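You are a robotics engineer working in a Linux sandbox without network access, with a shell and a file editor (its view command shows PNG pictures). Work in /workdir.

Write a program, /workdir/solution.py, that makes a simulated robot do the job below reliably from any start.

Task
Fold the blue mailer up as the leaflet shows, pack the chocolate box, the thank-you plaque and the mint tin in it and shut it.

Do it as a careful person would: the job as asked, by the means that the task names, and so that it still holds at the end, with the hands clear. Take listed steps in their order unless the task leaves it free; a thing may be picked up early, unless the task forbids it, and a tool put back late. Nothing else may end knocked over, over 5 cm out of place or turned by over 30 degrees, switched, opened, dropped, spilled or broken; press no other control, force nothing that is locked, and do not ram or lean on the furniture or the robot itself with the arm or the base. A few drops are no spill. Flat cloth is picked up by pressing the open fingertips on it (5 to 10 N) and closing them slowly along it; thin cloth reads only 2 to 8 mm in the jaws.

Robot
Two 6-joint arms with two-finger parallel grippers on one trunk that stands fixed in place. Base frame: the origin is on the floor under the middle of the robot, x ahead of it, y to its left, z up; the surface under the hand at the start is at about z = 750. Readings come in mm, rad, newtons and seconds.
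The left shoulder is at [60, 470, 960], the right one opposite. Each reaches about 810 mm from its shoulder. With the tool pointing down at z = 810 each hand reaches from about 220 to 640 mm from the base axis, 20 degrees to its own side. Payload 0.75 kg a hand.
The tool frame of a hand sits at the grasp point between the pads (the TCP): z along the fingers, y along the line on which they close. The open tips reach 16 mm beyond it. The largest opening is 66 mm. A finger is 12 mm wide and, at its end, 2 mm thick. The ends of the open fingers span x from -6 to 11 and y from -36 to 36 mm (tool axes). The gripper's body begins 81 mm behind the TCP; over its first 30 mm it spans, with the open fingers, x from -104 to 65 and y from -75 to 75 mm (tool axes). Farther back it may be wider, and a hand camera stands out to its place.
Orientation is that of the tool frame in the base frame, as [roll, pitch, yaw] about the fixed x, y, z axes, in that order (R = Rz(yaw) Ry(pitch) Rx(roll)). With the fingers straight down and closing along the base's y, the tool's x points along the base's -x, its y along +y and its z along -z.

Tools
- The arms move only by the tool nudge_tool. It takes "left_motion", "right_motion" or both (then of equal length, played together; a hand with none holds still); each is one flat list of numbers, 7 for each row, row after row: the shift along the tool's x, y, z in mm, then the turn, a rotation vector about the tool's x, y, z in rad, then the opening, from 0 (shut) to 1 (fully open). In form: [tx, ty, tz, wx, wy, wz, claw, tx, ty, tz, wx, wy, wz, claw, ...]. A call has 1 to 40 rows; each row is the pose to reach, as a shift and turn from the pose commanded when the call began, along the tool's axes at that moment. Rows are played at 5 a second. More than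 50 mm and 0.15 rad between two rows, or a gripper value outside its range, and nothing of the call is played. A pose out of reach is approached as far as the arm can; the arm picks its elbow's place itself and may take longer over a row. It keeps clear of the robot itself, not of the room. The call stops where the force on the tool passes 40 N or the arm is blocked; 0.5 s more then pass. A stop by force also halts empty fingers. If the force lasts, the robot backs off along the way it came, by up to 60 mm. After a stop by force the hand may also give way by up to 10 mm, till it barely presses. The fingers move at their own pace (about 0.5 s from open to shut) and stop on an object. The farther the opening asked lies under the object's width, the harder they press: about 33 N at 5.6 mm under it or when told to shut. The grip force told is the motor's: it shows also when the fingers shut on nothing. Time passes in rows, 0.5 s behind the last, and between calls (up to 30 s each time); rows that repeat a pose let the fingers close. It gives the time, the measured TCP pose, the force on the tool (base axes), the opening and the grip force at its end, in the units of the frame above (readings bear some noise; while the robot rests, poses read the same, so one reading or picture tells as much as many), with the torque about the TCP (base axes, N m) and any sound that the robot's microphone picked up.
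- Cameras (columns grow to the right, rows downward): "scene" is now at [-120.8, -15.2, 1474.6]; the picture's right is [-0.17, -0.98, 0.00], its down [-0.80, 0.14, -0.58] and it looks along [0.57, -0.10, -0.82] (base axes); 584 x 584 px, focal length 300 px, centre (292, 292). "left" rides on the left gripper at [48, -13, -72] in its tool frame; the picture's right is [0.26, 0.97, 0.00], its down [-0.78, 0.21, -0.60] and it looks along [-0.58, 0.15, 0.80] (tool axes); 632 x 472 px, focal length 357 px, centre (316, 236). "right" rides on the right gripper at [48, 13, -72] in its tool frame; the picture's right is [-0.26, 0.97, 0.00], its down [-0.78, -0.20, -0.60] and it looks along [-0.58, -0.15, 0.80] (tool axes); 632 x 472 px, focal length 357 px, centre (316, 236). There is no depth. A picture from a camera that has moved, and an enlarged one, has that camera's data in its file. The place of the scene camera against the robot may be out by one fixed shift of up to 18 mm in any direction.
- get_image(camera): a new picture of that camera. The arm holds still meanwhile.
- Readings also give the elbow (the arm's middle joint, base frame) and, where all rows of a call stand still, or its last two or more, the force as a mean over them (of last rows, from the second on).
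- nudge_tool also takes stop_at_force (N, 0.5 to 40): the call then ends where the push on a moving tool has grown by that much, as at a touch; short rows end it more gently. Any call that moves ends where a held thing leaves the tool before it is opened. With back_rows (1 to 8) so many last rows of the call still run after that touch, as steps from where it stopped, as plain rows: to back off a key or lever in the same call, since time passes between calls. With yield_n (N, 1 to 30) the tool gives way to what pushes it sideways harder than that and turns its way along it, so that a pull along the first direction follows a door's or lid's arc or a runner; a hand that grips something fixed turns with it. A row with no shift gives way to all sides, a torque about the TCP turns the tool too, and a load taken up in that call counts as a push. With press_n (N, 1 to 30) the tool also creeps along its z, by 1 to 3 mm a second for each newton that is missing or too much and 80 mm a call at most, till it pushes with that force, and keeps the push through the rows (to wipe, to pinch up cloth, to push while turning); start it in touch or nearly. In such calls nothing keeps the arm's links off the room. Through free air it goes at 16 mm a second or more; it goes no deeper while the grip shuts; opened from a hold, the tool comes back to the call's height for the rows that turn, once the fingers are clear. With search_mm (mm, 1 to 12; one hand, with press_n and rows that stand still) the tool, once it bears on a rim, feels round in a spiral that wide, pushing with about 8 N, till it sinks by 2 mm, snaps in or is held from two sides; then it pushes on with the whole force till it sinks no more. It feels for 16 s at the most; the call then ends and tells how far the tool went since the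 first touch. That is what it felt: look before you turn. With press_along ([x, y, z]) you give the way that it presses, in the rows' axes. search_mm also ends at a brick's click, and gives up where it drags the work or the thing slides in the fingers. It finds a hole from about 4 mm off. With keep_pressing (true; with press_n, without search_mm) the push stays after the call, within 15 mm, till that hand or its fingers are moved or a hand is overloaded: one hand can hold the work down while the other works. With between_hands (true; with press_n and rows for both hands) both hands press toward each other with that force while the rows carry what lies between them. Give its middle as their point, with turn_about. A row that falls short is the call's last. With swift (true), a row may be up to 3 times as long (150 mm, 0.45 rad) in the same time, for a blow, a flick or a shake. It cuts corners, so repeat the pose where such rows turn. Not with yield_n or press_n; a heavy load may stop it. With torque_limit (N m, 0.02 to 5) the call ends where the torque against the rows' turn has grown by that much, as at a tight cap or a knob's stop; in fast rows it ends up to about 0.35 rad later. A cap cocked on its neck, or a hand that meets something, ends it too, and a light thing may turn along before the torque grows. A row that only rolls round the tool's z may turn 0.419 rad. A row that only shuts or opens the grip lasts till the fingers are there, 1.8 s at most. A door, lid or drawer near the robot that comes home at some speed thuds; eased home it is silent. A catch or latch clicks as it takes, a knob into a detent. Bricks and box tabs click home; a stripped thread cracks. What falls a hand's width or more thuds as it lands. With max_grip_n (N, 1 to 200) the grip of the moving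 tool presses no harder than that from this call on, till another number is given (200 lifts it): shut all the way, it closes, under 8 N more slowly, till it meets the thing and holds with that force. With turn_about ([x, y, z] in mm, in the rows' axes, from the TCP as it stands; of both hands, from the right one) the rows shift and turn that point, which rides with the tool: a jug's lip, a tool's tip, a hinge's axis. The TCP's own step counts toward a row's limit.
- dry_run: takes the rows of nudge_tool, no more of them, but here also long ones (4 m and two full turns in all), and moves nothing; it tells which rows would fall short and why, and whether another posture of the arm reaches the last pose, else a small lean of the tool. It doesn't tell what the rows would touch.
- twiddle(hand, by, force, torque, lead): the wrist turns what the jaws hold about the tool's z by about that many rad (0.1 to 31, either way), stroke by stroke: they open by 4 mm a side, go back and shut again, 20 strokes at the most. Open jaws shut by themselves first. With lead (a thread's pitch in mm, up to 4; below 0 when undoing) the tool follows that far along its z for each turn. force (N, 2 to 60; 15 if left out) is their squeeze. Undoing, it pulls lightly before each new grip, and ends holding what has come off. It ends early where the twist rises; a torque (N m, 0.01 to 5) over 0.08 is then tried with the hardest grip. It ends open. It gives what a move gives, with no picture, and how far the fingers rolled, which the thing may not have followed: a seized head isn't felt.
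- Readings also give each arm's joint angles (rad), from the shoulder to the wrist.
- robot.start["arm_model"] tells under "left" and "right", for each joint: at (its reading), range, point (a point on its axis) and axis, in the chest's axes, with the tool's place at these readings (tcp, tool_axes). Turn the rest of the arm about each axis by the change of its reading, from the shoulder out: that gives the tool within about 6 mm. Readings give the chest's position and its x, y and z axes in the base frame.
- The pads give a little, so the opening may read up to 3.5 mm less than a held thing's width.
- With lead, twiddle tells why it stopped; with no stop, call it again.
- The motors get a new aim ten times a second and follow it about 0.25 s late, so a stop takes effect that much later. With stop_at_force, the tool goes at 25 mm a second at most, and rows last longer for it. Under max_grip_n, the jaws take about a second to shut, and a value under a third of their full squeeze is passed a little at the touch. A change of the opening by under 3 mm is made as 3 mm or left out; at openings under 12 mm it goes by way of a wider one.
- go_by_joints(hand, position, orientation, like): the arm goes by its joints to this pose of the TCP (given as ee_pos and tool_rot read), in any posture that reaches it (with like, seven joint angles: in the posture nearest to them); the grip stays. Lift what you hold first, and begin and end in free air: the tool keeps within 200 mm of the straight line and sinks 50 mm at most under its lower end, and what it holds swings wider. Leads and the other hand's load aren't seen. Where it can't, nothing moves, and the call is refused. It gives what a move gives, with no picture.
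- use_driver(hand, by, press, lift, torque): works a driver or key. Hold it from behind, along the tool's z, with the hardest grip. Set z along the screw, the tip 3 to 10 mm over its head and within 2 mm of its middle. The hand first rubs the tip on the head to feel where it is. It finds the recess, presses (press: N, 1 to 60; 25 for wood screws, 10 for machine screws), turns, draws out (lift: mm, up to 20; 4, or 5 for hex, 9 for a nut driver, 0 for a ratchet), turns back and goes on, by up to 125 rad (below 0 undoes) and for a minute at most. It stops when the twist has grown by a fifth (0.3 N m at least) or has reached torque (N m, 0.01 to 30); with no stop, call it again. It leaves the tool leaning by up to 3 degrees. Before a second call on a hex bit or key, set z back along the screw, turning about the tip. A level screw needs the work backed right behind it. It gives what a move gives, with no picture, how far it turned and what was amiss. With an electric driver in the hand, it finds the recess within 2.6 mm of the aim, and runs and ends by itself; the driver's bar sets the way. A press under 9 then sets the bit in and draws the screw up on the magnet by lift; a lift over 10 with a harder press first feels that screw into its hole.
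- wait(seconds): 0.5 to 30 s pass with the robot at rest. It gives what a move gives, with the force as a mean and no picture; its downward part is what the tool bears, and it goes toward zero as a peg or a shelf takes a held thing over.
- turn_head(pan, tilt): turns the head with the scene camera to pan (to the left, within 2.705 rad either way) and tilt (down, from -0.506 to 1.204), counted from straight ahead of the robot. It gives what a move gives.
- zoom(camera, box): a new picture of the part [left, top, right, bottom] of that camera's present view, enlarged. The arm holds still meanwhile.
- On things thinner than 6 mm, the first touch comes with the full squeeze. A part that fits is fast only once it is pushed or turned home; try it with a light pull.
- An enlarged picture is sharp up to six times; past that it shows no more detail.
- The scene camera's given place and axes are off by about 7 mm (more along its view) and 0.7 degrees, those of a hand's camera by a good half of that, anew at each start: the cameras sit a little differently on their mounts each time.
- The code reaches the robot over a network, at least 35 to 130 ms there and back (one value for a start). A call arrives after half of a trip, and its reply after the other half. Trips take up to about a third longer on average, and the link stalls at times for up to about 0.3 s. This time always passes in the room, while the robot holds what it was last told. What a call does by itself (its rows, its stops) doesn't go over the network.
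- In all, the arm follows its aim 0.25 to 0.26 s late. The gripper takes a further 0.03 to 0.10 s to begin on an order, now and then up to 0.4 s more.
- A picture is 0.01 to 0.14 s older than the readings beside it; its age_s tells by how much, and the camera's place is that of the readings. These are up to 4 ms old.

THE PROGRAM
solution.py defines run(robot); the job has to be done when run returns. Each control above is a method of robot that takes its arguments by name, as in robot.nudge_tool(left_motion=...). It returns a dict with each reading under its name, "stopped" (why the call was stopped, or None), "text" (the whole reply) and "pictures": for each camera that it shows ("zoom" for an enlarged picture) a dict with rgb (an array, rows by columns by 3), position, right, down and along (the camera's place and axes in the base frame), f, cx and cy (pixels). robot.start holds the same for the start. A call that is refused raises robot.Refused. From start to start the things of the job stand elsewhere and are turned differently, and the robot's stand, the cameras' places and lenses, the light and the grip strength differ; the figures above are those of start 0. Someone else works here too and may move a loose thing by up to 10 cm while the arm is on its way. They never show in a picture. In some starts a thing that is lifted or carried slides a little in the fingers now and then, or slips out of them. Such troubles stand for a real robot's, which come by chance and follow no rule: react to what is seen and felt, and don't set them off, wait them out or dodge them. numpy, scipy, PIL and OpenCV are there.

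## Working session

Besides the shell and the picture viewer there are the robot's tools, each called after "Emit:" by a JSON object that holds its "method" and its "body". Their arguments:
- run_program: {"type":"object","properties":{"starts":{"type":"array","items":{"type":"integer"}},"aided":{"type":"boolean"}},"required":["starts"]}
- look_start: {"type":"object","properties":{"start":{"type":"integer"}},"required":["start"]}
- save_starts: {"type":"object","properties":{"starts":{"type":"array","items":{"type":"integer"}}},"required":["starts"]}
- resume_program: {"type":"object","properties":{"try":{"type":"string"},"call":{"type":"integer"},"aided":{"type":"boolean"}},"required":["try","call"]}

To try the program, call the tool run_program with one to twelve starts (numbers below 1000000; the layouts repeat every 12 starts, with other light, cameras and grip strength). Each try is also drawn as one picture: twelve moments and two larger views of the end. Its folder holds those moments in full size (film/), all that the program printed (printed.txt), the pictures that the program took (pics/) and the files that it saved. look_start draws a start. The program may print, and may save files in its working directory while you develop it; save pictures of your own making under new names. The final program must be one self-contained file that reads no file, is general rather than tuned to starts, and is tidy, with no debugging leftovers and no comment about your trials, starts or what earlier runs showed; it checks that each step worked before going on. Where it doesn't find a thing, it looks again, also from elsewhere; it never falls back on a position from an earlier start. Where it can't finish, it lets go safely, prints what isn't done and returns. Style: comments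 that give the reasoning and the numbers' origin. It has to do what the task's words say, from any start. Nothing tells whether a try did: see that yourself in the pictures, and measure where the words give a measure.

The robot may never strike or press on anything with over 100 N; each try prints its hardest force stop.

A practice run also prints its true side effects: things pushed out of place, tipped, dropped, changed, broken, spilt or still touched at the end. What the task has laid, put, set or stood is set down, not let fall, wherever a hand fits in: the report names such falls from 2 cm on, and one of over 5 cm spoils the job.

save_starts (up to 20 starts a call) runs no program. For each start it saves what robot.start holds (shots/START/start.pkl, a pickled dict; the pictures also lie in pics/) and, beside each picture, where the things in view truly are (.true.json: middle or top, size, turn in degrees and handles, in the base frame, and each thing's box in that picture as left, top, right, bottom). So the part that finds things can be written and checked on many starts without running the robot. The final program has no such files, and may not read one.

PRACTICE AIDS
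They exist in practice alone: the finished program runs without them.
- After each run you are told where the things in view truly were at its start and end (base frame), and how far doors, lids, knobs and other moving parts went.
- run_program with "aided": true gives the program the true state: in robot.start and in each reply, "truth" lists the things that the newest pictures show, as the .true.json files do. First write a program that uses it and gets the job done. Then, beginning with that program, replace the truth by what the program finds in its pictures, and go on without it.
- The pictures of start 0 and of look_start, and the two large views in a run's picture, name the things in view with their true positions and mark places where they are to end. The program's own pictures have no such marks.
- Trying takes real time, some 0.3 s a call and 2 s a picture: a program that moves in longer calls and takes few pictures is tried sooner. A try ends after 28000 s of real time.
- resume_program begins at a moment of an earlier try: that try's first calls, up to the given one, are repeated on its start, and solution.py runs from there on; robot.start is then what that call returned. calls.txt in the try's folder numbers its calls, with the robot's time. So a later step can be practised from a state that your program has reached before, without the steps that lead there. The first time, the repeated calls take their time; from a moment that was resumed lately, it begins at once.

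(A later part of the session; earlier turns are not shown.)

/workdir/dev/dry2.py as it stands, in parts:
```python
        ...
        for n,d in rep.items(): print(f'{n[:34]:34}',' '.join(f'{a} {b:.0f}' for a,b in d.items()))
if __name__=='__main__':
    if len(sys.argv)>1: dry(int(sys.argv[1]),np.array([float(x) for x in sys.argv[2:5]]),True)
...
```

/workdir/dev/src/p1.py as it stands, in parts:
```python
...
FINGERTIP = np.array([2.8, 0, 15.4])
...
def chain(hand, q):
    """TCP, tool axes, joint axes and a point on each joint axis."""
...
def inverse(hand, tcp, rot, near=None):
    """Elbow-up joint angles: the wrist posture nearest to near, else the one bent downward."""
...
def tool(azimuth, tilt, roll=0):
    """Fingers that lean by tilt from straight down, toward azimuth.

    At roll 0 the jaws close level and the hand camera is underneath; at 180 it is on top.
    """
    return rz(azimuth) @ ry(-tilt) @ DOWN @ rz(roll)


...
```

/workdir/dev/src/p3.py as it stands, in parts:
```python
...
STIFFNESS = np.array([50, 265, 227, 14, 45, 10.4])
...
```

```bash
cd /workdir && cut -c1-220 runs/068_start3/dev.txt | head -50
```

```text
409 TUCK THE LID IN t=901
412   at [396.  -17.7   5.1] err [-1.1 -1.  -0. ] 3 looks
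418     one [397.2 -16.6   5.1] l[ 78.3 171.1  55. ] miss[-1.7  1.1 -5. ] w0.0 r[ -20.5 -202.1  128.5] miss[-0.5 -2.1 -1.5] w0.0
420     one [397.2 -16.6   5.1] l[ 78.5 171.1  55. ] miss[-1.5  1.1 -5. ] w0.0
422     one [397.2 -16.5   5.2] l[ 78.3 171.3  54.8] miss[-1.7  1.3 -5.2] w0.0
424     one [397.2 -16.5   5.2] lid=23 l[ 78.5 171.3  54.8] miss[-1.5  1.3 -5.2] w0.0 r[ -0.5  48.2 183.5] miss[-0.1 -1.8 -6.5] w59.7
426     one [397.2 -16.5   5.2] l[65.9 34.9 30.7] miss[-4.1  0.9 -6.3] w0.0 r[ -0.7  48.  183.6] miss[-0.3 -2.  -6.5] w59.7
428     one [396.5 -16.5   5.2] l[62.7 36.2 33.8] miss[ 2.7  2.2 -3.2] w0.0 r[ -0.8  48.  183.7] miss[-0.4 -2.  -6.3] w59.7
430     0 [396.5 -16.5   5.2] lid=29 l[62.6 36.6 33.7] miss[ 2.6  2.6 -3.3] w0.0 r[-10.8  48.3 176.3] miss[ 1.1 -1.7 -4.5] w59.7
432     2 [396.  -16.8   5.9] lid=35 l[61.9 36.9 33.7] miss[ 1.9  2.9 -3.3] w0.0 r[-21.5  47.9 168.6] miss[ 1.8 -2.1 -3. ] w59.7
434     4 [395.5 -16.8   6. ] lid=42 l[60.9 36.8 34.3] miss[ 0.9  2.8 -2.7] w0.0 r[-25.6  48.4 161.6] miss[ 2.2 -1.6 -2.4] w59.7
436     6 [395.5 -16.8   6. ] lid=46 l[60.9 36.7 34.5] miss[ 0.9  2.7 -2.5] w0.0 r[-29.1  48.  155.5] miss[ 3.1 -2.  -0.9] w60.1
438     8 [394.8 -17.3   6. ] lid=54 l[59.6 36.4 34.6] miss[-0.4  2.4 -2.4] w0.0 r[-35.2  50.9 144.8] miss[-1.9  0.9 -3.2] w60.5
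440     10 [394.8 -17.    6. ] lid=58 l[59.6 36.6 34.5] miss[-0.4  2.6 -2.5] w0.0 r[-39.8  53.3 137.5] miss[-5.3  3.3 -2.1] w60.8
442     12 [397.7 -17.7   8.1] lid=62 l[59.5 37.2 35.1] miss[-0.5  3.2 -1.9] w0.0 r[-41.9  56.7 131.3] miss[-8.6  6.7 -1.6] w59.7
444     14 [399.8 -17.8   9.1] lid=65 l[60.5 37.9 35.5] miss[ 0.5  3.9 -1.5] w0.0 r[-42.6  58.2 126.4] miss[-10.6   8.2   0. ] w58.5
446     16 [401.4 -17.6   9.3] lid=69 l[62.  38.7 35.7] miss[ 2.   4.7 -1.3] w0.0 r[-44.5  57.9 119.2] miss[-10.6   7.9  -1.4] w58.5
448     18 [403.  -17.3  10. ] lid=72 l[63.3 39.4 36.2] miss[ 3.3  5.4 -0.8] w0.0 r[-45.6  58.3 113.6] miss[-9.8  8.3 -1.1] w58.5
450     20 [404.8 -16.5  10.2] lid=77 l[65.4 40.1 36.5] miss[ 5.4  6.1 -0.5] w0.0 r[-45.9  56.4 105.3] miss[-7.8  6.4 -2.9] w61.6
452     22 [406.6 -15.7  10.2] lid=80 l[66.7 40.5 37.1] miss[6.7 6.5 0.1] w0.0 r[-46.8  56.1  99.8] miss[-6.5  6.1 -1.7] w61.6
454     0 [406.5 -16.   10. ] lid=82 l[66.8 39.3 37.9] miss[6.8 5.3 0.9] w0.0 r[18.1 48.8 93.5] miss[-1.5 -1.2 -6.9] w65.1
456     2 [406.2 -16.   10. ] tf=60 l[66.7 38.6 37.9] miss[6.7 4.6 0.9] w0.0 r[12.  47.5 89. ] miss[-2.7 -2.5 -8.4] w64.7
458     4 [406.2 -16.   10. ] l[66.7 38.5 38.1] miss[6.7 4.5 1.1] w0.0 r[ 9.6 46.8 88.4] miss[ 1.6 -3.2 -4.4] w64.7
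460     6 [406.2 -16.   10. ] lid=84 tf=57 l[66.7 38.4 38.2] miss[6.7 4.4 1.2] w0.0 r[ 7.7 47.6 86.9] miss[ 2.3 -2.4 -1.9] w64.7
462     8 [406.2 -16.   10. ] tf=51 l[66.7 38.4 38.3] miss[6.7 4.4 1.3] w0.0 r[ 7.3 47.7 85.4] miss[ 4.  -2.3  0.4] w64.7
464     10 [406.2 -16.   10. ] l[66.8 38.1 38.5] miss[6.8 4.1 1.5] w0.0 r[ 7.8 49.1 84.7] miss[ 5.8 -0.9  3.2] w64.7
466     one [406.2 -16.   10. ] l[ 85.  190.9 109.4] miss[ 0.   0.9 -0.6] w0.0 r[ 7.6 49.1 84.4] miss[ 5.6 -0.9  2.9] w64.7
468     one [444.7 -11.5   1.2] lid=54 l[ 84.4 191.4 110.1] miss[-0.6  1.4  0.1] w0.0 r[   1.5 -200.9  190.3] miss[ 1.5 -0.9  0.3] w0.0
470   at [443.8 -15.    1.2] err [-0.9 -3.5  0. ] lid=82/54 tf=79/49 2 looks
```

```bash
cd /workdir && cat runs/058_start2/printed.txt | cut -c1-200 | tail -22; grep -n "def tool" -A6 dev/*.py | grep -v "^dev/src" | head -20
```

```text
303 hop left 1.2 [-0.1  0.4  0.4 -0.6  0.5  0.4]
306 behind bw=89 fw=89 lfe=90 liw=91 lwing=89 low=90 lwt=89 lid=-36 rwing=96 rwt=94 tf=67 ([381.0, 36.0, 751.0], 27.0, 0) [149.3  47.4 201. ]
308  bw=91 lid=18 riw=86 tf=79 ([380.0, 37.0, 751.0], 28.0, 0) [ -2.   49.7 183.5]
311 backstop rfe=90 row=90 tf=78 ([380.0, 37.0, 751.0], 28.0, 0) [63.  32.6 28.3]
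[311]  l tip [63.  32.6 28.3] err [ 3.   2.6 -1.7] rot [0.1 0.2 0.6] F [11.7 -6.4 -7.5] w 0.0
313  lid=37 tf=107 ([379.0, 37.0, 751.0], 27.0, 0) [62.4 33.2 28.4] [-29.9  45.8 151.5]
315  bw=90 fw=90 lid=46 tf=114 ([380.0, 40.0, 752.0], 26.0, 0) [62.6 34.6 29. ] [-34.7  47.2 136.2]
317  bw=89 lid=56 rwt=93 ([383.0, 43.0, 754.0], 27.0, 3) [68.7 39.6 30. ] [-33.2  48.9 125.3]
319  lid=65 ([384.0, 45.0, 755.0], 28.0, 4) [71.3 42.4 29.8] [-36.3  48.9 113.5]
321  lid=71 ([385.0, 46.0, 755.0], 28.0, 3) [72.4 43.  30.4] [-39.5  48.5  99.8]
323  bw=91 fw=89 lid=77 tf=100 ([383.0, 47.0, 751.0], 24.0, 0) [ 9.9 45.6 92. ]
325 down lid=91 ([383.0, 46.0, 751.0], 24.0, 0) [ 1.3 48.8 79.3]
[325]  r tip [ 1.3 48.8 79.3] err [-0.7 -1.2 -2.2] rot [-0.8 -1.4  0.6] F [ 1.6  0.2 11.4] w 64.8
327 off  ([383.0, 46.0, 751.0], 24.0, 0) [  0.5  49.5 109.9]
329 off  ([383.0, 46.0, 751.0], 24.0, 0) [  1.   49.7 111.8]
331 press  ([383.0, 46.0, 751.0], 24.0, 0) [-31.7  -4.7  77.6]
[331]  r tip [-31.7  -4.7  77.6] err [-1.7 -4.7 -3.9] rot [-1.3 -1.   0.7] F [-4.3 -1.9 15.6] w 0.0
334 off  ([383.0, 46.0, 751.0], 24.0, 0)
336 view tf=88 ([383.0, 46.0, 751.0], 24.0, 0)
337 off  ([383.0, 46.0, 751.0], 24.0, 0)
dev/col.py:6:def tool(h,az,tilt,roll=0): return Rz(az)@Ry(-tilt)@DOWN@Rz(roll)
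dev/col.py-7-def surf(V,step=4):
dev/col.py-8-    V=np.array(V,float); out=[]
dev/col.py-9-    for a,b,c in V[ConvexHull(V).simplices]:
dev/col.py-10-        n=int(max(np.linalg.norm(a-b),np.linalg.norm(a-c),np.linalg.norm(b-c))/step)+1
dev/col.py-11-        i,j=np.meshgrid(range(n+1),range(n+1)); k=i+j<=n
dev/col.py-12-        out.append(a+np.outer(i[k],b-a)/n+np.outer(j[k],c-a)/n)
--
dev/mot1.py:10:def tool(h,az,tilt,roll=0):
dev/mot1.py-11-    """fingers lean by tilt from straight down, pointing toward azimuth az; roll 0: rail level, hand camera underneath"""
dev/mot1.py-12-    return Rz(az)@Ry(-tilt)@DOWN@Rz(roll)
dev/mot1.py-13-class Dev:
dev/mot1.py-14-    def __init__(s, robot, state=None):
dev/mot1.py-15-        s.r = robot; s.last = robot.start; s.log=[]; s.n=0
dev/mot1.py-16-        s.cmd = {h: (np.array(robot.start[h+'_ee_pos']), rpy(robot.start[h+'_tool_rot'])) for h in HANDS}
```

```bash
cd /workdir && ls runs/068_start3/pics | head -50 | tr '\n' ' '; ls runs/068_start3/film
```

```text
467_zoom.json 467_zoom.png 469_scene.json 469_scene.png 470_zoom.json 470_zoom.png 476_scene.json 476_scene.png 478_scene.json 478_scene.png 480_scene.json 480_scene.png 482_scene.json 482_scene.png 484_scene.json 484_scene.png 486_scene.json 486_scene.png 488_scene.json 488_scene.png 490_scene.json 490_scene.png 492_scene.json 492_scene.png 494_scene.json 494_scene.png 496_scene.json 496_scene.png 498_scene.json 498_scene.png 500_scene.json 500_scene.png 502_scene.json 502_scene.png 504_scene.json 504_scene.png 506_scene.json 506_scene.png 508_scene.json 508_scene.png 510_scene.json 510_scene.png 512_scene.json 512_scene.png 514_scene.json 514_scene.png 516_scene.json 516_scene.png 518_scene.json 518_scene.png 00_872s.png
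01_919s.png
02_923s.png
03_928s.png
04_930s.png
05_933s.png
06_936s.png
07_940s.png
08_943s.png
09_947s.png
10_949s.png
11_958s.png
```

```bash
cd /workdir && which gcc cc g++ clang; python3 -c "import numba" ; nproc; python3 - <<'E'
exec(open('/workdir/dev/L.py').read())
for v,tilt in ((50,50),(30,30),(30,20),(0,30)):
    R=tool(90,tilt); tip=np.array([385-30,-20+v,750+130]); q=inverse('right',tip-R@FINGERTIP,R); P,R,ax,pt=chain('right',q)
    J=np.cross(ax,tip-pt).T/1000; C=J@np.diag(1/STIFFNESS)@J.T*1000
    print(v,tilt,np.degrees(q).round(),C.round(1).tolist(), 'cam',(R@(np.array([48,13,-72])-FINGERTIP)).round())
E
```

```text
2
50 50 [ 49.  30.  95.  68.  33. -94.] [[6.2, -2.7, 0.4], [-2.7, 2.4, 1.0], [0.4, 1.0, 2.4]] cam [-13. -96.  22.]
30 30 [ 52.  30.  84.  26.  45. -53.] [[6.1, -2.9, 0.3], [-2.9, 3.1, 1.1], [0.3, 1.1, 2.1]] cam [-13. -83.  53.]
30 20 [ 54.  34.  73.  14.  57. -42.] [[6.5, -3.3, 0.1], [-3.3, 3.4, 1.0], [0.1, 1.0, 1.9]] cam [-13. -72.  67.]
0 30 [ 49.  26.  91.  28.  43. -58.] [[5.5, -2.6, 0.3], [-2.6, 3.1, 1.1], [0.3, 1.1, 1.9]] cam [-13. -83.  53.]which: no gcc in (/usr/local/sbin:/usr/local/bin:/usr/sbin:/usr/bin:/sbin:/bin)
which: no cc in (/usr/local/sbin:/usr/local/bin:/usr/sbin:/usr/bin:/sbin:/bin)
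which: no g++ in (/usr/local/sbin:/usr/local/bin:/usr/sbin:/usr/bin:/sbin:/bin)
which: no clang in (/usr/local/sbin:/usr/local/bin:/usr/sbin:/usr/bin:/sbin:/bin)
Traceback (most recent call last):
  File "<string>", line 1, in <module>
    import numba
ModuleNotFoundError: No module named 'numba'
```

```bash
cd /workdir && cat > dev/lidsim.py <<'E'
import numpy as np
D=np.pi/180; H=57.5+76.3j
def geo(e,th):
    a=-np.cos(e*D)+1j*np.sin(e*D); b=-np.cos((th-e)*D)-1j*np.sin((th-e)*D); return a,b,H+107*a
def way(e,th,c,d,Fu=0,Fz=0,offr=0,offf=0):
    a,b,K=geo(e,th); f=K+d*b+(1.4+offf)*(-1j*b); r=K-c*a+(1.4+offr)*(-1j*a)
    return [f.real+6*Fu,f.imag+2.1*Fz,np.degrees(np.angle(-(f-r))*-1),abs(f-r)]
def scen(n,seed=0,rest=(80,112),trest=(55,67),err=5):
    g=np.random.default_rng(seed); U=lambda a,b:g.uniform(a,b,n)
    return dict(du=U(-err,err),dz=U(-err,err),dw=U(-1.5,1.5),dg=U(-2,2),mu=U(.2,1),er=U(*rest),tr=U(*trest),kl=238*U(.8,1.2),kt=224*U(.85,1.15),W=U(1.3,3),gap=U(-3,3),ddz=U(-2,2))
def sim(P,S,Fb,steps=420,trace=False):
    """P: (pop,way,4) front finger u,z, tilt of the finger line (front up), gap; Fb: (pop,way) backstop force"""
    pop,nw,_=P.shape; n=len(S['mu']); T=lambda x:np.tile(x,pop).astype(np.float32); s={k:T(v) for k,v in S.items()}
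    P=np.repeat(np.concatenate([P,Fb[...,None]],2),n,0).astype(np.float32); N=pop*n; Z=lambda:np.zeros(N,np.float32)
    e=s['er'].copy(); th=s['tr'].copy(); ep=e.copy(); tp=th.copy(); ve,vt,vb,xb,fb=Z(),Z(),Z(),Z(),Z(); p=(P[:,0,0]+s['du']+1j*(P[:,0,1]+s['dz'])).astype(np.complex64); vp=p*0
    ft=[Z(),Z()]; dt=.5; kc=3.; margin=Z()+30; deep=Z()+200; wall=Z()+30; dmax=Z(); tipf=Z()-99; tipb=Z()-99; slide=Z(); Fmax=Z(); out=[]; D_=np.float32(D)
    for k in range(nw-1):
      for i in range(steps):
        c=P[:,k]+(P[:,k+1]-P[:,k])*np.float32(i/steps); line=np.exp(-1j*(c[:,2]+s['dg'])*D_)*(c[:,3]+s['dw'])
        if i==0 and k==0: pl=line
        a=-np.exp(-1j*e*D_); b=-np.exp(1j*(th-e)*D_); Hh=np.complex64(H)+xb; K=Hh+107*a; Me=Z(); Mt=Z(); Fs=p*0; Mb=Z()
        for j,(q,vq) in enumerate(((p,vp),(p+line,vp+(line-pl)/dt))):
            r=q-K; on=(r*np.conj(a+b)).real>0; ax=np.where(on,b,a); l=r*np.conj(ax); pen=1.4+.8+l.imag
            Fn=np.where((pen>0)&(pen<7)&(l.real<68.5),kc*pen,0).astype(np.float32)
            vc=vb-1j*(q-Hh)*(ve/107)+np.where(on,1j*r*(vt/45),0)
            ft[j]=np.clip(ft[j]+.6*kc*dt*((vq-vc)*np.conj(ax)).real,-s['mu']*Fn,s['mu']*Fn); F=ax*(ft[j]+1j*Fn)
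            Me-=(np.conj(q-Hh)*F).imag; mt=np.where(on,(np.conj(r)*F).imag,0); Mt+=mt; Fs+=F; Mb+=(np.conj(q-xb)*F).imag
            if j==0: d=l.real; dmax=np.maximum(dmax,np.where(on&(Fn>.3),d,0)); Ff=Fn
        pl=line
        yl=(.45*np.maximum(123-e,0)+6); ep=np.minimum(ep,e+yl); Ml=s['kl']*(ep-e)*D_
        Mk=s['kt']*(th-tp)*D_+np.maximum(th-114,0)*60
        back=np.maximum(c[:,4]+.17*(xb-s['gap']),0)*(xb>np.minimum(s['gap'],s['gap']-c[:,4]/.17)); Nn=.45*np.maximum(s['W']-Fs.imag,0); fb=np.clip(fb+2*vb*dt,-Nn,Nn)
        ve+=dt*((Me+Ml)/107-.12*ve)/2; vt+=dt*((Mt-Mk)/45-.15*vt)/2; vb+=dt*(Fs.real-fb-back-.3*vb)/3
        dp=c[:,0]+s['du']+1j*(c[:,1]+s['dz']+s['ddz']*(k+i/steps)/(nw-1))-p; vp+=dt*(dp.real/6+1j*dp.imag/2.1-Fs-.4*vp)/3
        e+=dt*ve/107/D_; th+=dt*vt/45/D_; xb+=dt*vb; p+=dt*vp
        if i%6==0:
            tip=K+68.5*b-xb; margin=np.where((tip.imag<77)&(deep>69),np.minimum(margin,tip.real+53.7),margin); deep=np.minimum(deep,tip.imag)
            wall=np.minimum(wall,p.imag-76); tipf=np.maximum(tipf,Mb+58*Fs.imag-58*s['W']+37*back); tipb=np.maximum(tipb,-Mb+58*Fs.imag-58*s['W']-37*back); slide=np.maximum(slide,np.abs(xb)); Fmax=np.maximum(Fmax,Ff)
        if trace and i%(steps//2)==steps//2-1: out.append(np.c_[e,th,d,p.real,p.imag,xb,Ff,Fn])
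    R=dict(margin=margin,deep=tip.imag,wall=wall,dmax=dmax,tipf=tipf,tipb=tipb,slide=slide,F=Fmax,e=e)
    return ({k:v.reshape(pop,n) for k,v in R.items()},np.array(out))
def ok(R): return (R['margin']>0)&(R['margin']<29)&(R['deep']<70)&(R['wall']>2)&(R['dmax']<67)
def rep(R): print('ok',ok(R).mean().round(3),{k:np.percentile(v,[3,50,97]).round().astype(int).tolist() for k,v in R.items()})
def old():
    P=[]
    for e,th,w,F in ((125,60,0,0),(100,68,20,2),(88,70,40,2),(78,72,60,2),(65,76,60,2),(58,84,60,2.5),(52,98,60,3),(47,112,56,3.5),(40,114,58,3.5),(32,113,63,3.5)):
        a,b,K=geo(e,th); n=-1j*b; f=K+36*b+1.4*n; P.append([f.real-6*F*n.real,f.imag-2.1*F*n.imag,0,w])
    return np.array([P]),np.array([[0,0,0,0,1,1.5,2.5,3,3,2.]])
if __name__=='__main__':
    np.set_printoptions(suppress=True,linewidth=200); import time; t=time.time()
    P,Fb=old(); S=scen(400); R,tr=sim(P,S,Fb,trace=True); rep(R); print(time.time()-t)
    o=ok(R)[0]
    for k in S: print(k,o[S[k]<np.median(S[k])].mean().round(2),o[S[k]>np.median(S[k])].mean().round(2),end='; ')
    i=np.argmin(np.abs(S['er']-84)/5+np.abs(S['dz']+3)+np.abs(S['du'])/2+np.abs(S['mu']-.6)*5); print({k:v[i].round(1) for k,v in S.items()}); print(tr[5::2,i].round(1))
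E
python3 dev/lidsim.py
```

```text
ok 0.012 {'margin': [-20, -8, 30], 'deep': [54, 65, 90], 'wall': [22, 28, 30], 'dmax': [18, 27, 49], 'tipf': [-99, -78, -10], 'tipb': [-99, -76, 13], 'slide': [1, 1, 5], 'F': [4, 5, 7], 'e': [21, 29, 46]}
1.2955286502838135
du 0.0 0.02; dz 0.01 0.02; dw 0.0 0.02; dg 0.0 0.02; mu 0.02 0.0; er 0.01 0.02; tr 0.0 0.02; kl 0.02 0.0; kt 0.02 0.0; W 0.01 0.02; gap 0.02 0.01; ddz 0.02 0.01; {'du': np.float64(-0.1), 'dz': np.float64(-2.8), 'dw': np.float64(0.9), 'dg': np.float64(1.0), 'mu': np.float64(0.5), 'er': np.float64(80.4), 'tr': np.float64(63.7), 'kl': np.float64(194.0), 'kt': np.float64(190.9), 'W': np.float64(2.5), 'gap': np.float64(-1.9), 'ddz': np.float64(-0.6)}
[[ 69.8  66.7  21.5  -1.  179.9  -0.2   0.5   0. ]
 [ 57.5  71.4  21.5 -21.9 163.1  -0.5   1.2   0. ]
 [ 49.7  78.2  21.5 -31.6 148.9  -0.4   2.2   0. ]
 [ 42.9  88.7  21.6 -36.7 134.3  -0.1   3.8   0. ]
 [ 38.2  98.7  22.  -37.4 123.6   0.3   5.3   0. ]
 [ 31.7  99.   22.1 -42.  112.2   0.5   5.3   0. ]
 [ 23.9  97.1  22.1 -46.2  98.6   1.    5.    0. ]]
```

```bash
cd /workdir && cat > dev/lidopt.py <<'E'
import sys; sys.path.insert(0,'/workdir/dev')
from lidsim import *
np.set_printoptions(suppress=True,linewidth=200)
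def cost(R):
    sp=lambda x:np.logaddexp(0,x)
    m=np.where(R['margin']>29,-10,R['margin'])
    c=sp((5-m)/2)+sp((R['deep']-64)/2)+sp((9-R['wall'])/2)+sp((R['dmax']-60)/2)+.3*sp((R['tipf']+10)/25)+.3*sp((R['tipb']+10)/25)+.3*sp((R['slide']-6)/3)+.3*sp(R['F']-10)
    return (c+.1*c**2).mean(1)
P0=np.array([way(118,61,20,48,0,0,8,0),way(92,63,20,48,0,0,6,0),way(68,66,22,46,0,-.5,3,0),way(52,72,26,44,-1,-2),way(48,90,28,43,1,-4),way(45,113,30,42,2.5,-4),way(36,114,34,38,2.5,-4),way(27,114,40,32,2,-4)])
F0=np.array([0,0,0,0,0,1,1,1.])
if __name__=='__main__':
    print(P0.round()); S=scen(400,1); rep(sim(P0[None],S,F0[None])[0])
    g=np.random.default_rng(0); x=np.r_[P0.ravel(),F0]; sd=np.r_[np.tile([5,4,5,4],len(P0)),np.r_[0,0,0,0,.4,.4,.4,.4]]
    for it in range(int(sys.argv[1])):
        z=g.normal(size=(32,len(x))); X=x+sd*np.r_[z,-z]; P=X[:,:P0.size].reshape(64,-1,4); P[...,3]=np.clip(P[...,3],10,66); P[...,2]=np.clip(P[...,2],-25,45); P[:,0]=P0[0]; X[:,P0.size:]=np.maximum(X[:,P0.size:],0)
        c=cost(sim(P,scen(40,it+10),X[:,P0.size:],steps=360)[0])+2e-4*(np.diff(P-P0,axis=1)**2).sum((1,2))
        w=np.log(16.5)-np.log(np.arange(1,17)); w/=w.sum(); E=X[np.argsort(c)[:16]]; sd=.9*sd+.1*np.sqrt(w@(E-x)**2); x=w@E
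        if it%15==14: print(it,np.median(c).round(2),end=' '); rep(sim(x[:P0.size].reshape(1,-1,4),S,x[None,P0.size:])[0])
    P=x[:P0.size].reshape(1,-1,4); print(np.c_[P[0],x[P0.size:]].round(1)); np.save('/tmp/lid.npy',x)
    R,tr=sim(P,S,x[None,P0.size:],trace=True); print(np.percentile(tr[1::2,:,:3],[3,50,97],axis=1).transpose(1,2,0).reshape(len(P0)-1,-1).round())
E
time python3 dev/lidopt.py 60
```

```text
[[ 83. 212.  69.  67.]
 [ 20. 208.  43.  66.]
 [-29. 177.  20.  62.]
 [-56. 143.   6.  59.]
 [-41. 120.  -8.  53.]
 [-20. 105. -25.  43.]
 [-23.  94. -26.  42.]
 [-29.  85. -21.  42.]]
ok 0.058 {'margin': [-24, -9, 1], 'deep': [47, 58, 66], 'wall': [11, 17, 23], 'dmax': [39, 47, 55], 'tipf': [-99, -64, 11], 'tipb': [-99, -69, -9], 'slide': [1, 2, 5], 'F': [4, 4, 5], 'e': [18, 23, 28]}
14 1.36 ok 0.995 {'margin': [6, 12, 14], 'deep': [39, 50, 61], 'wall': [12, 20, 26], 'dmax': [39, 48, 55], 'tipf': [-99, -79, -1], 'tipb': [-99, -99, -32], 'slide': [0, 1, 5], 'F': [7, 9, 12], 'e': [12, 22, 29]}
29 1.12 ok 1.0 {'margin': [5, 11, 14], 'deep': [41, 51, 60], 'wall': [12, 20, 25], 'dmax': [39, 46, 54], 'tipf': [-99, -81, -6], 'tipb': [-99, -94, -12], 'slide': [0, 1, 2], 'F': [7, 8, 10], 'e': [13, 23, 28]}
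44 1.07 ok 1.0 {'margin': [6, 11, 13], 'deep': [39, 50, 59], 'wall': [11, 19, 25], 'dmax': [39, 46, 54], 'tipf': [-99, -76, -3], 'tipb': [-99, -95, -13], 'slide': [0, 0, 1], 'F': [7, 8, 9], 'e': [12, 22, 28]}
59 0.6 ok 0.998 {'margin': [5, 11, 13], 'deep': [37, 48, 57], 'wall': [10, 18, 23], 'dmax': [38, 47, 55], 'tipf': [-99, -83, -7], 'tipb': [-99, -99, -49], 'slide': [0, 1, 1], 'F': [6, 8, 9], 'e': [11, 21, 27]}
[[ 82.8 211.8  69.3  67.5   0. ]
 [ 22.  208.8  41.1  63.5   0. ]
 [-23.7 178.5  20.   62.3   0. ]
 [-53.4 141.2   8.3  61.5   0. ]
 [-31.3 119.3  -3.5  60.7   0.6]
 [ -7.2 104.6 -20.1  45.2   4.5]
 [-19.2  85.7 -23.4  39.    3.2]
 [-34.2  83.7 -11.2  36.9   1.2]]
[[ 81.  92.  98.  56.  62.  70.  25.  44.  55.]
 [ 66.  72.  77.  62.  71.  78.  35.  46.  53.]
 [ 46.  50.  54.  63.  70.  76.  37.  43.  47.]
 [ 43.  48.  53.  89.  95. 102.  37.  43.  48.]
 [ 40.  46.  51. 112. 115. 117.  38.  43.  48.]
 [ 25.  32.  38. 108. 115. 117.  31.  36.  41.]
 [ 11.  21.  27.  71.  99. 110.  13.  21.  26.]]
real	2m2.399s
user	1m59.378s
sys	0m0.085s
```

```bash
cd /workdir && cat > dev/lidopt.py <<'E'
import sys; sys.path.insert(0,'/workdir/dev')
from lidsim import *
np.set_printoptions(suppress=True,linewidth=200)
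def cost(R):
    sp=lambda x:np.logaddexp(0,x)
    m=np.where(R['margin']>29,-10,R['margin'])
    c=sp((5-m)/2)+sp((R['deep']-62)/2)+sp((9-R['wall'])/2)+sp((R['dmax']-59)/2)+.3*sp((R['tipf']+10)/25)+.3*sp((R['tipb']+10)/25)+.3*sp((R['slide']-6)/3)+.2*sp(R['F']-8.5)
    return (c+.1*c**2).mean(1)
P0=np.array([[68,222,0,10],[15,208,5,30],[-26,178,15,60],[-53,141,8,61],[-32,119,-4,58],[-10,105,-20,45],[-19,88,-22,39],[-32,84,-10,37.]])
F0=np.array([0,0,0,0,.6,3.5,3,1.])
sc=lambda n,k:scen(n,k,(72,106),(50,68),7)
if __name__=='__main__':
    S=sc(600,1); rep(sim(P0[None],S,F0[None])[0])
    g=np.random.default_rng(0); x=np.r_[P0.ravel(),F0]; sd=np.r_[np.tile([4,3,4,3],len(P0)),np.r_[0,0,0,0,.3,.3,.3,.3]]
    for it in range(int(sys.argv[1])):
        z=g.normal(size=(32,len(x))); X=x+sd*np.r_[z,-z]; P=X[:,:P0.size].reshape(64,-1,4); P[...,3]=np.clip(P[...,3],10,66); P[...,2]=np.clip(P[...,2],-22,18); P[:,1,2:]=np.minimum(P[:,1,2:],[6,35]); P[:,0]=P0[0]; X[:,P0.size:]=np.clip(X[:,P0.size:],0,3.5)
        c=cost(sim(P,sc(48,it+10),X[:,P0.size:],steps=360)[0])+2e-4*(np.diff(P-P0,axis=1)**2).sum((1,2))
        w=np.log(16.5)-np.log(np.arange(1,17)); w/=w.sum(); E=X[np.argsort(c)[:16]]; sd=.93*sd+.07*np.sqrt(w@(E-x)**2); x=w@E
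        if it%40==39: print(it,np.median(c).round(2),end=' '); rep(sim(x[:P0.size].reshape(1,-1,4),S,x[None,P0.size:])[0])
    P=x[:P0.size].reshape(1,-1,4); print(np.c_[P[0],x[P0.size:]].round(1)); np.save('/tmp/lid.npy',x)
    R,tr=sim(P,S,x[None,P0.size:],trace=True); print(np.percentile(tr[1::2,:,:3],[3,50,97],axis=1).transpose(1,2,0).reshape(len(P0)-1,-1).round())
    m=np.median(tr[1::2],axis=1); print(np.c_[m[:,3:5],P[0,1:,2:],(P[0,1:,:2]-m[:,3:5])/[6,2.1],m[:,5:]].round(1))
    for kw in (dict(err=10),dict(rest=(50,70)),dict(trest=(40,50)),dict(rest=(35,50),trest=(45,55))): print(kw,end=' '); print(ok(sim(P,scen(300,3,**kw),x[None,P0.size:])[0]).mean())
E
time python3 dev/lidopt.py 80
```

```text
ok 0.65 {'margin': [-35, 5, 12], 'deep': [34, 47, 58], 'wall': [8, 17, 24], 'dmax': [32, 47, 61], 'tipf': [-99, -90, 100], 'tipb': [-99, -63, 159], 'slide': [1, 1, 17], 'F': [0, 7, 9], 'e': [9, 18, 26]}
39 2.04 ok 0.997 {'margin': [3, 11, 14], 'deep': [35, 49, 60], 'wall': [7, 18, 24], 'dmax': [40, 50, 57], 'tipf': [-99, -68, 4], 'tipb': [-99, -61, 41], 'slide': [0, 1, 5], 'F': [6, 8, 11], 'e': [9, 20, 27]}
79 1.16 ok 0.992 {'margin': [3, 11, 13], 'deep': [35, 48, 58], 'wall': [8, 19, 25], 'dmax': [41, 50, 56], 'tipf': [-99, -72, 7], 'tipb': [-99, -61, 43], 'slide': [0, 1, 4], 'F': [6, 8, 10], 'e': [9, 19, 26]}
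[[ 68.  222.    0.   10.    0. ]
 [ 17.4 198.7  -3.9  33.2   0. ]
 [-22.5 175.5   4.2  59.1   0. ]
 [-61.5 146.6   5.   61.4   0. ]
 [-32.6 121.2  -5.1  62.6   0.7]
 [ -5.1 107.2 -20.2  51.2   3.4]
 [-16.6  84.5 -21.6  38.7   3.1]
 [-37.7  84.6  -7.6  36.8   0.9]]
[[ 74.  85.  94.  52.  63.  75.  13.  35.  50.]
 [ 60.  68.  76.  55.  68.  79.  23.  38.  53.]
 [ 46.  50.  56.  57.  64.  72.  40.  48.  52.]
 [ 44.  51.  57.  87.  95. 103.  40.  48.  52.]
 [ 42.  50.  57. 111. 115. 117.  41.  49.  54.]
 [ 23.  31.  38. 108. 115. 117.  30.  35.  41.]
 [  9.  19.  26.  61.  93. 110.  10.  18.  24.]]
[[ 18.1 199.9  -3.9  33.2  -0.1  -0.6  -0.1   0.2   0. ]
 [-20.7 177.5   4.2  59.1  -0.3  -1.   -0.2   0.8   0. ]
 [-57.9 150.4   5.   61.4  -0.6  -1.8  -0.3   0.4   1.4]
 [-44.7 126.3  -5.1  62.6   2.   -2.4   0.6   2.9   0. ]
 [-31.5 115.  -20.2  51.2   4.4  -3.7   0.5   5.6   0. ]
 [-37.5  96.9 -21.6  38.7   3.5  -5.9   0.2   7.6   9.9]
 [-47.7  95.   -7.6  36.8   1.7  -4.9   0.4   6.7   8.8]]
{'err': 10} 0.93
{'rest': (50, 70)} 0.92
{'trest': (40, 50)} 0.7733333333333333
{'rest': (35, 50), 'trest': (45, 55)} 0.09
real	3m1.440s
user	2m59.812s
sys	0m0.122s
```

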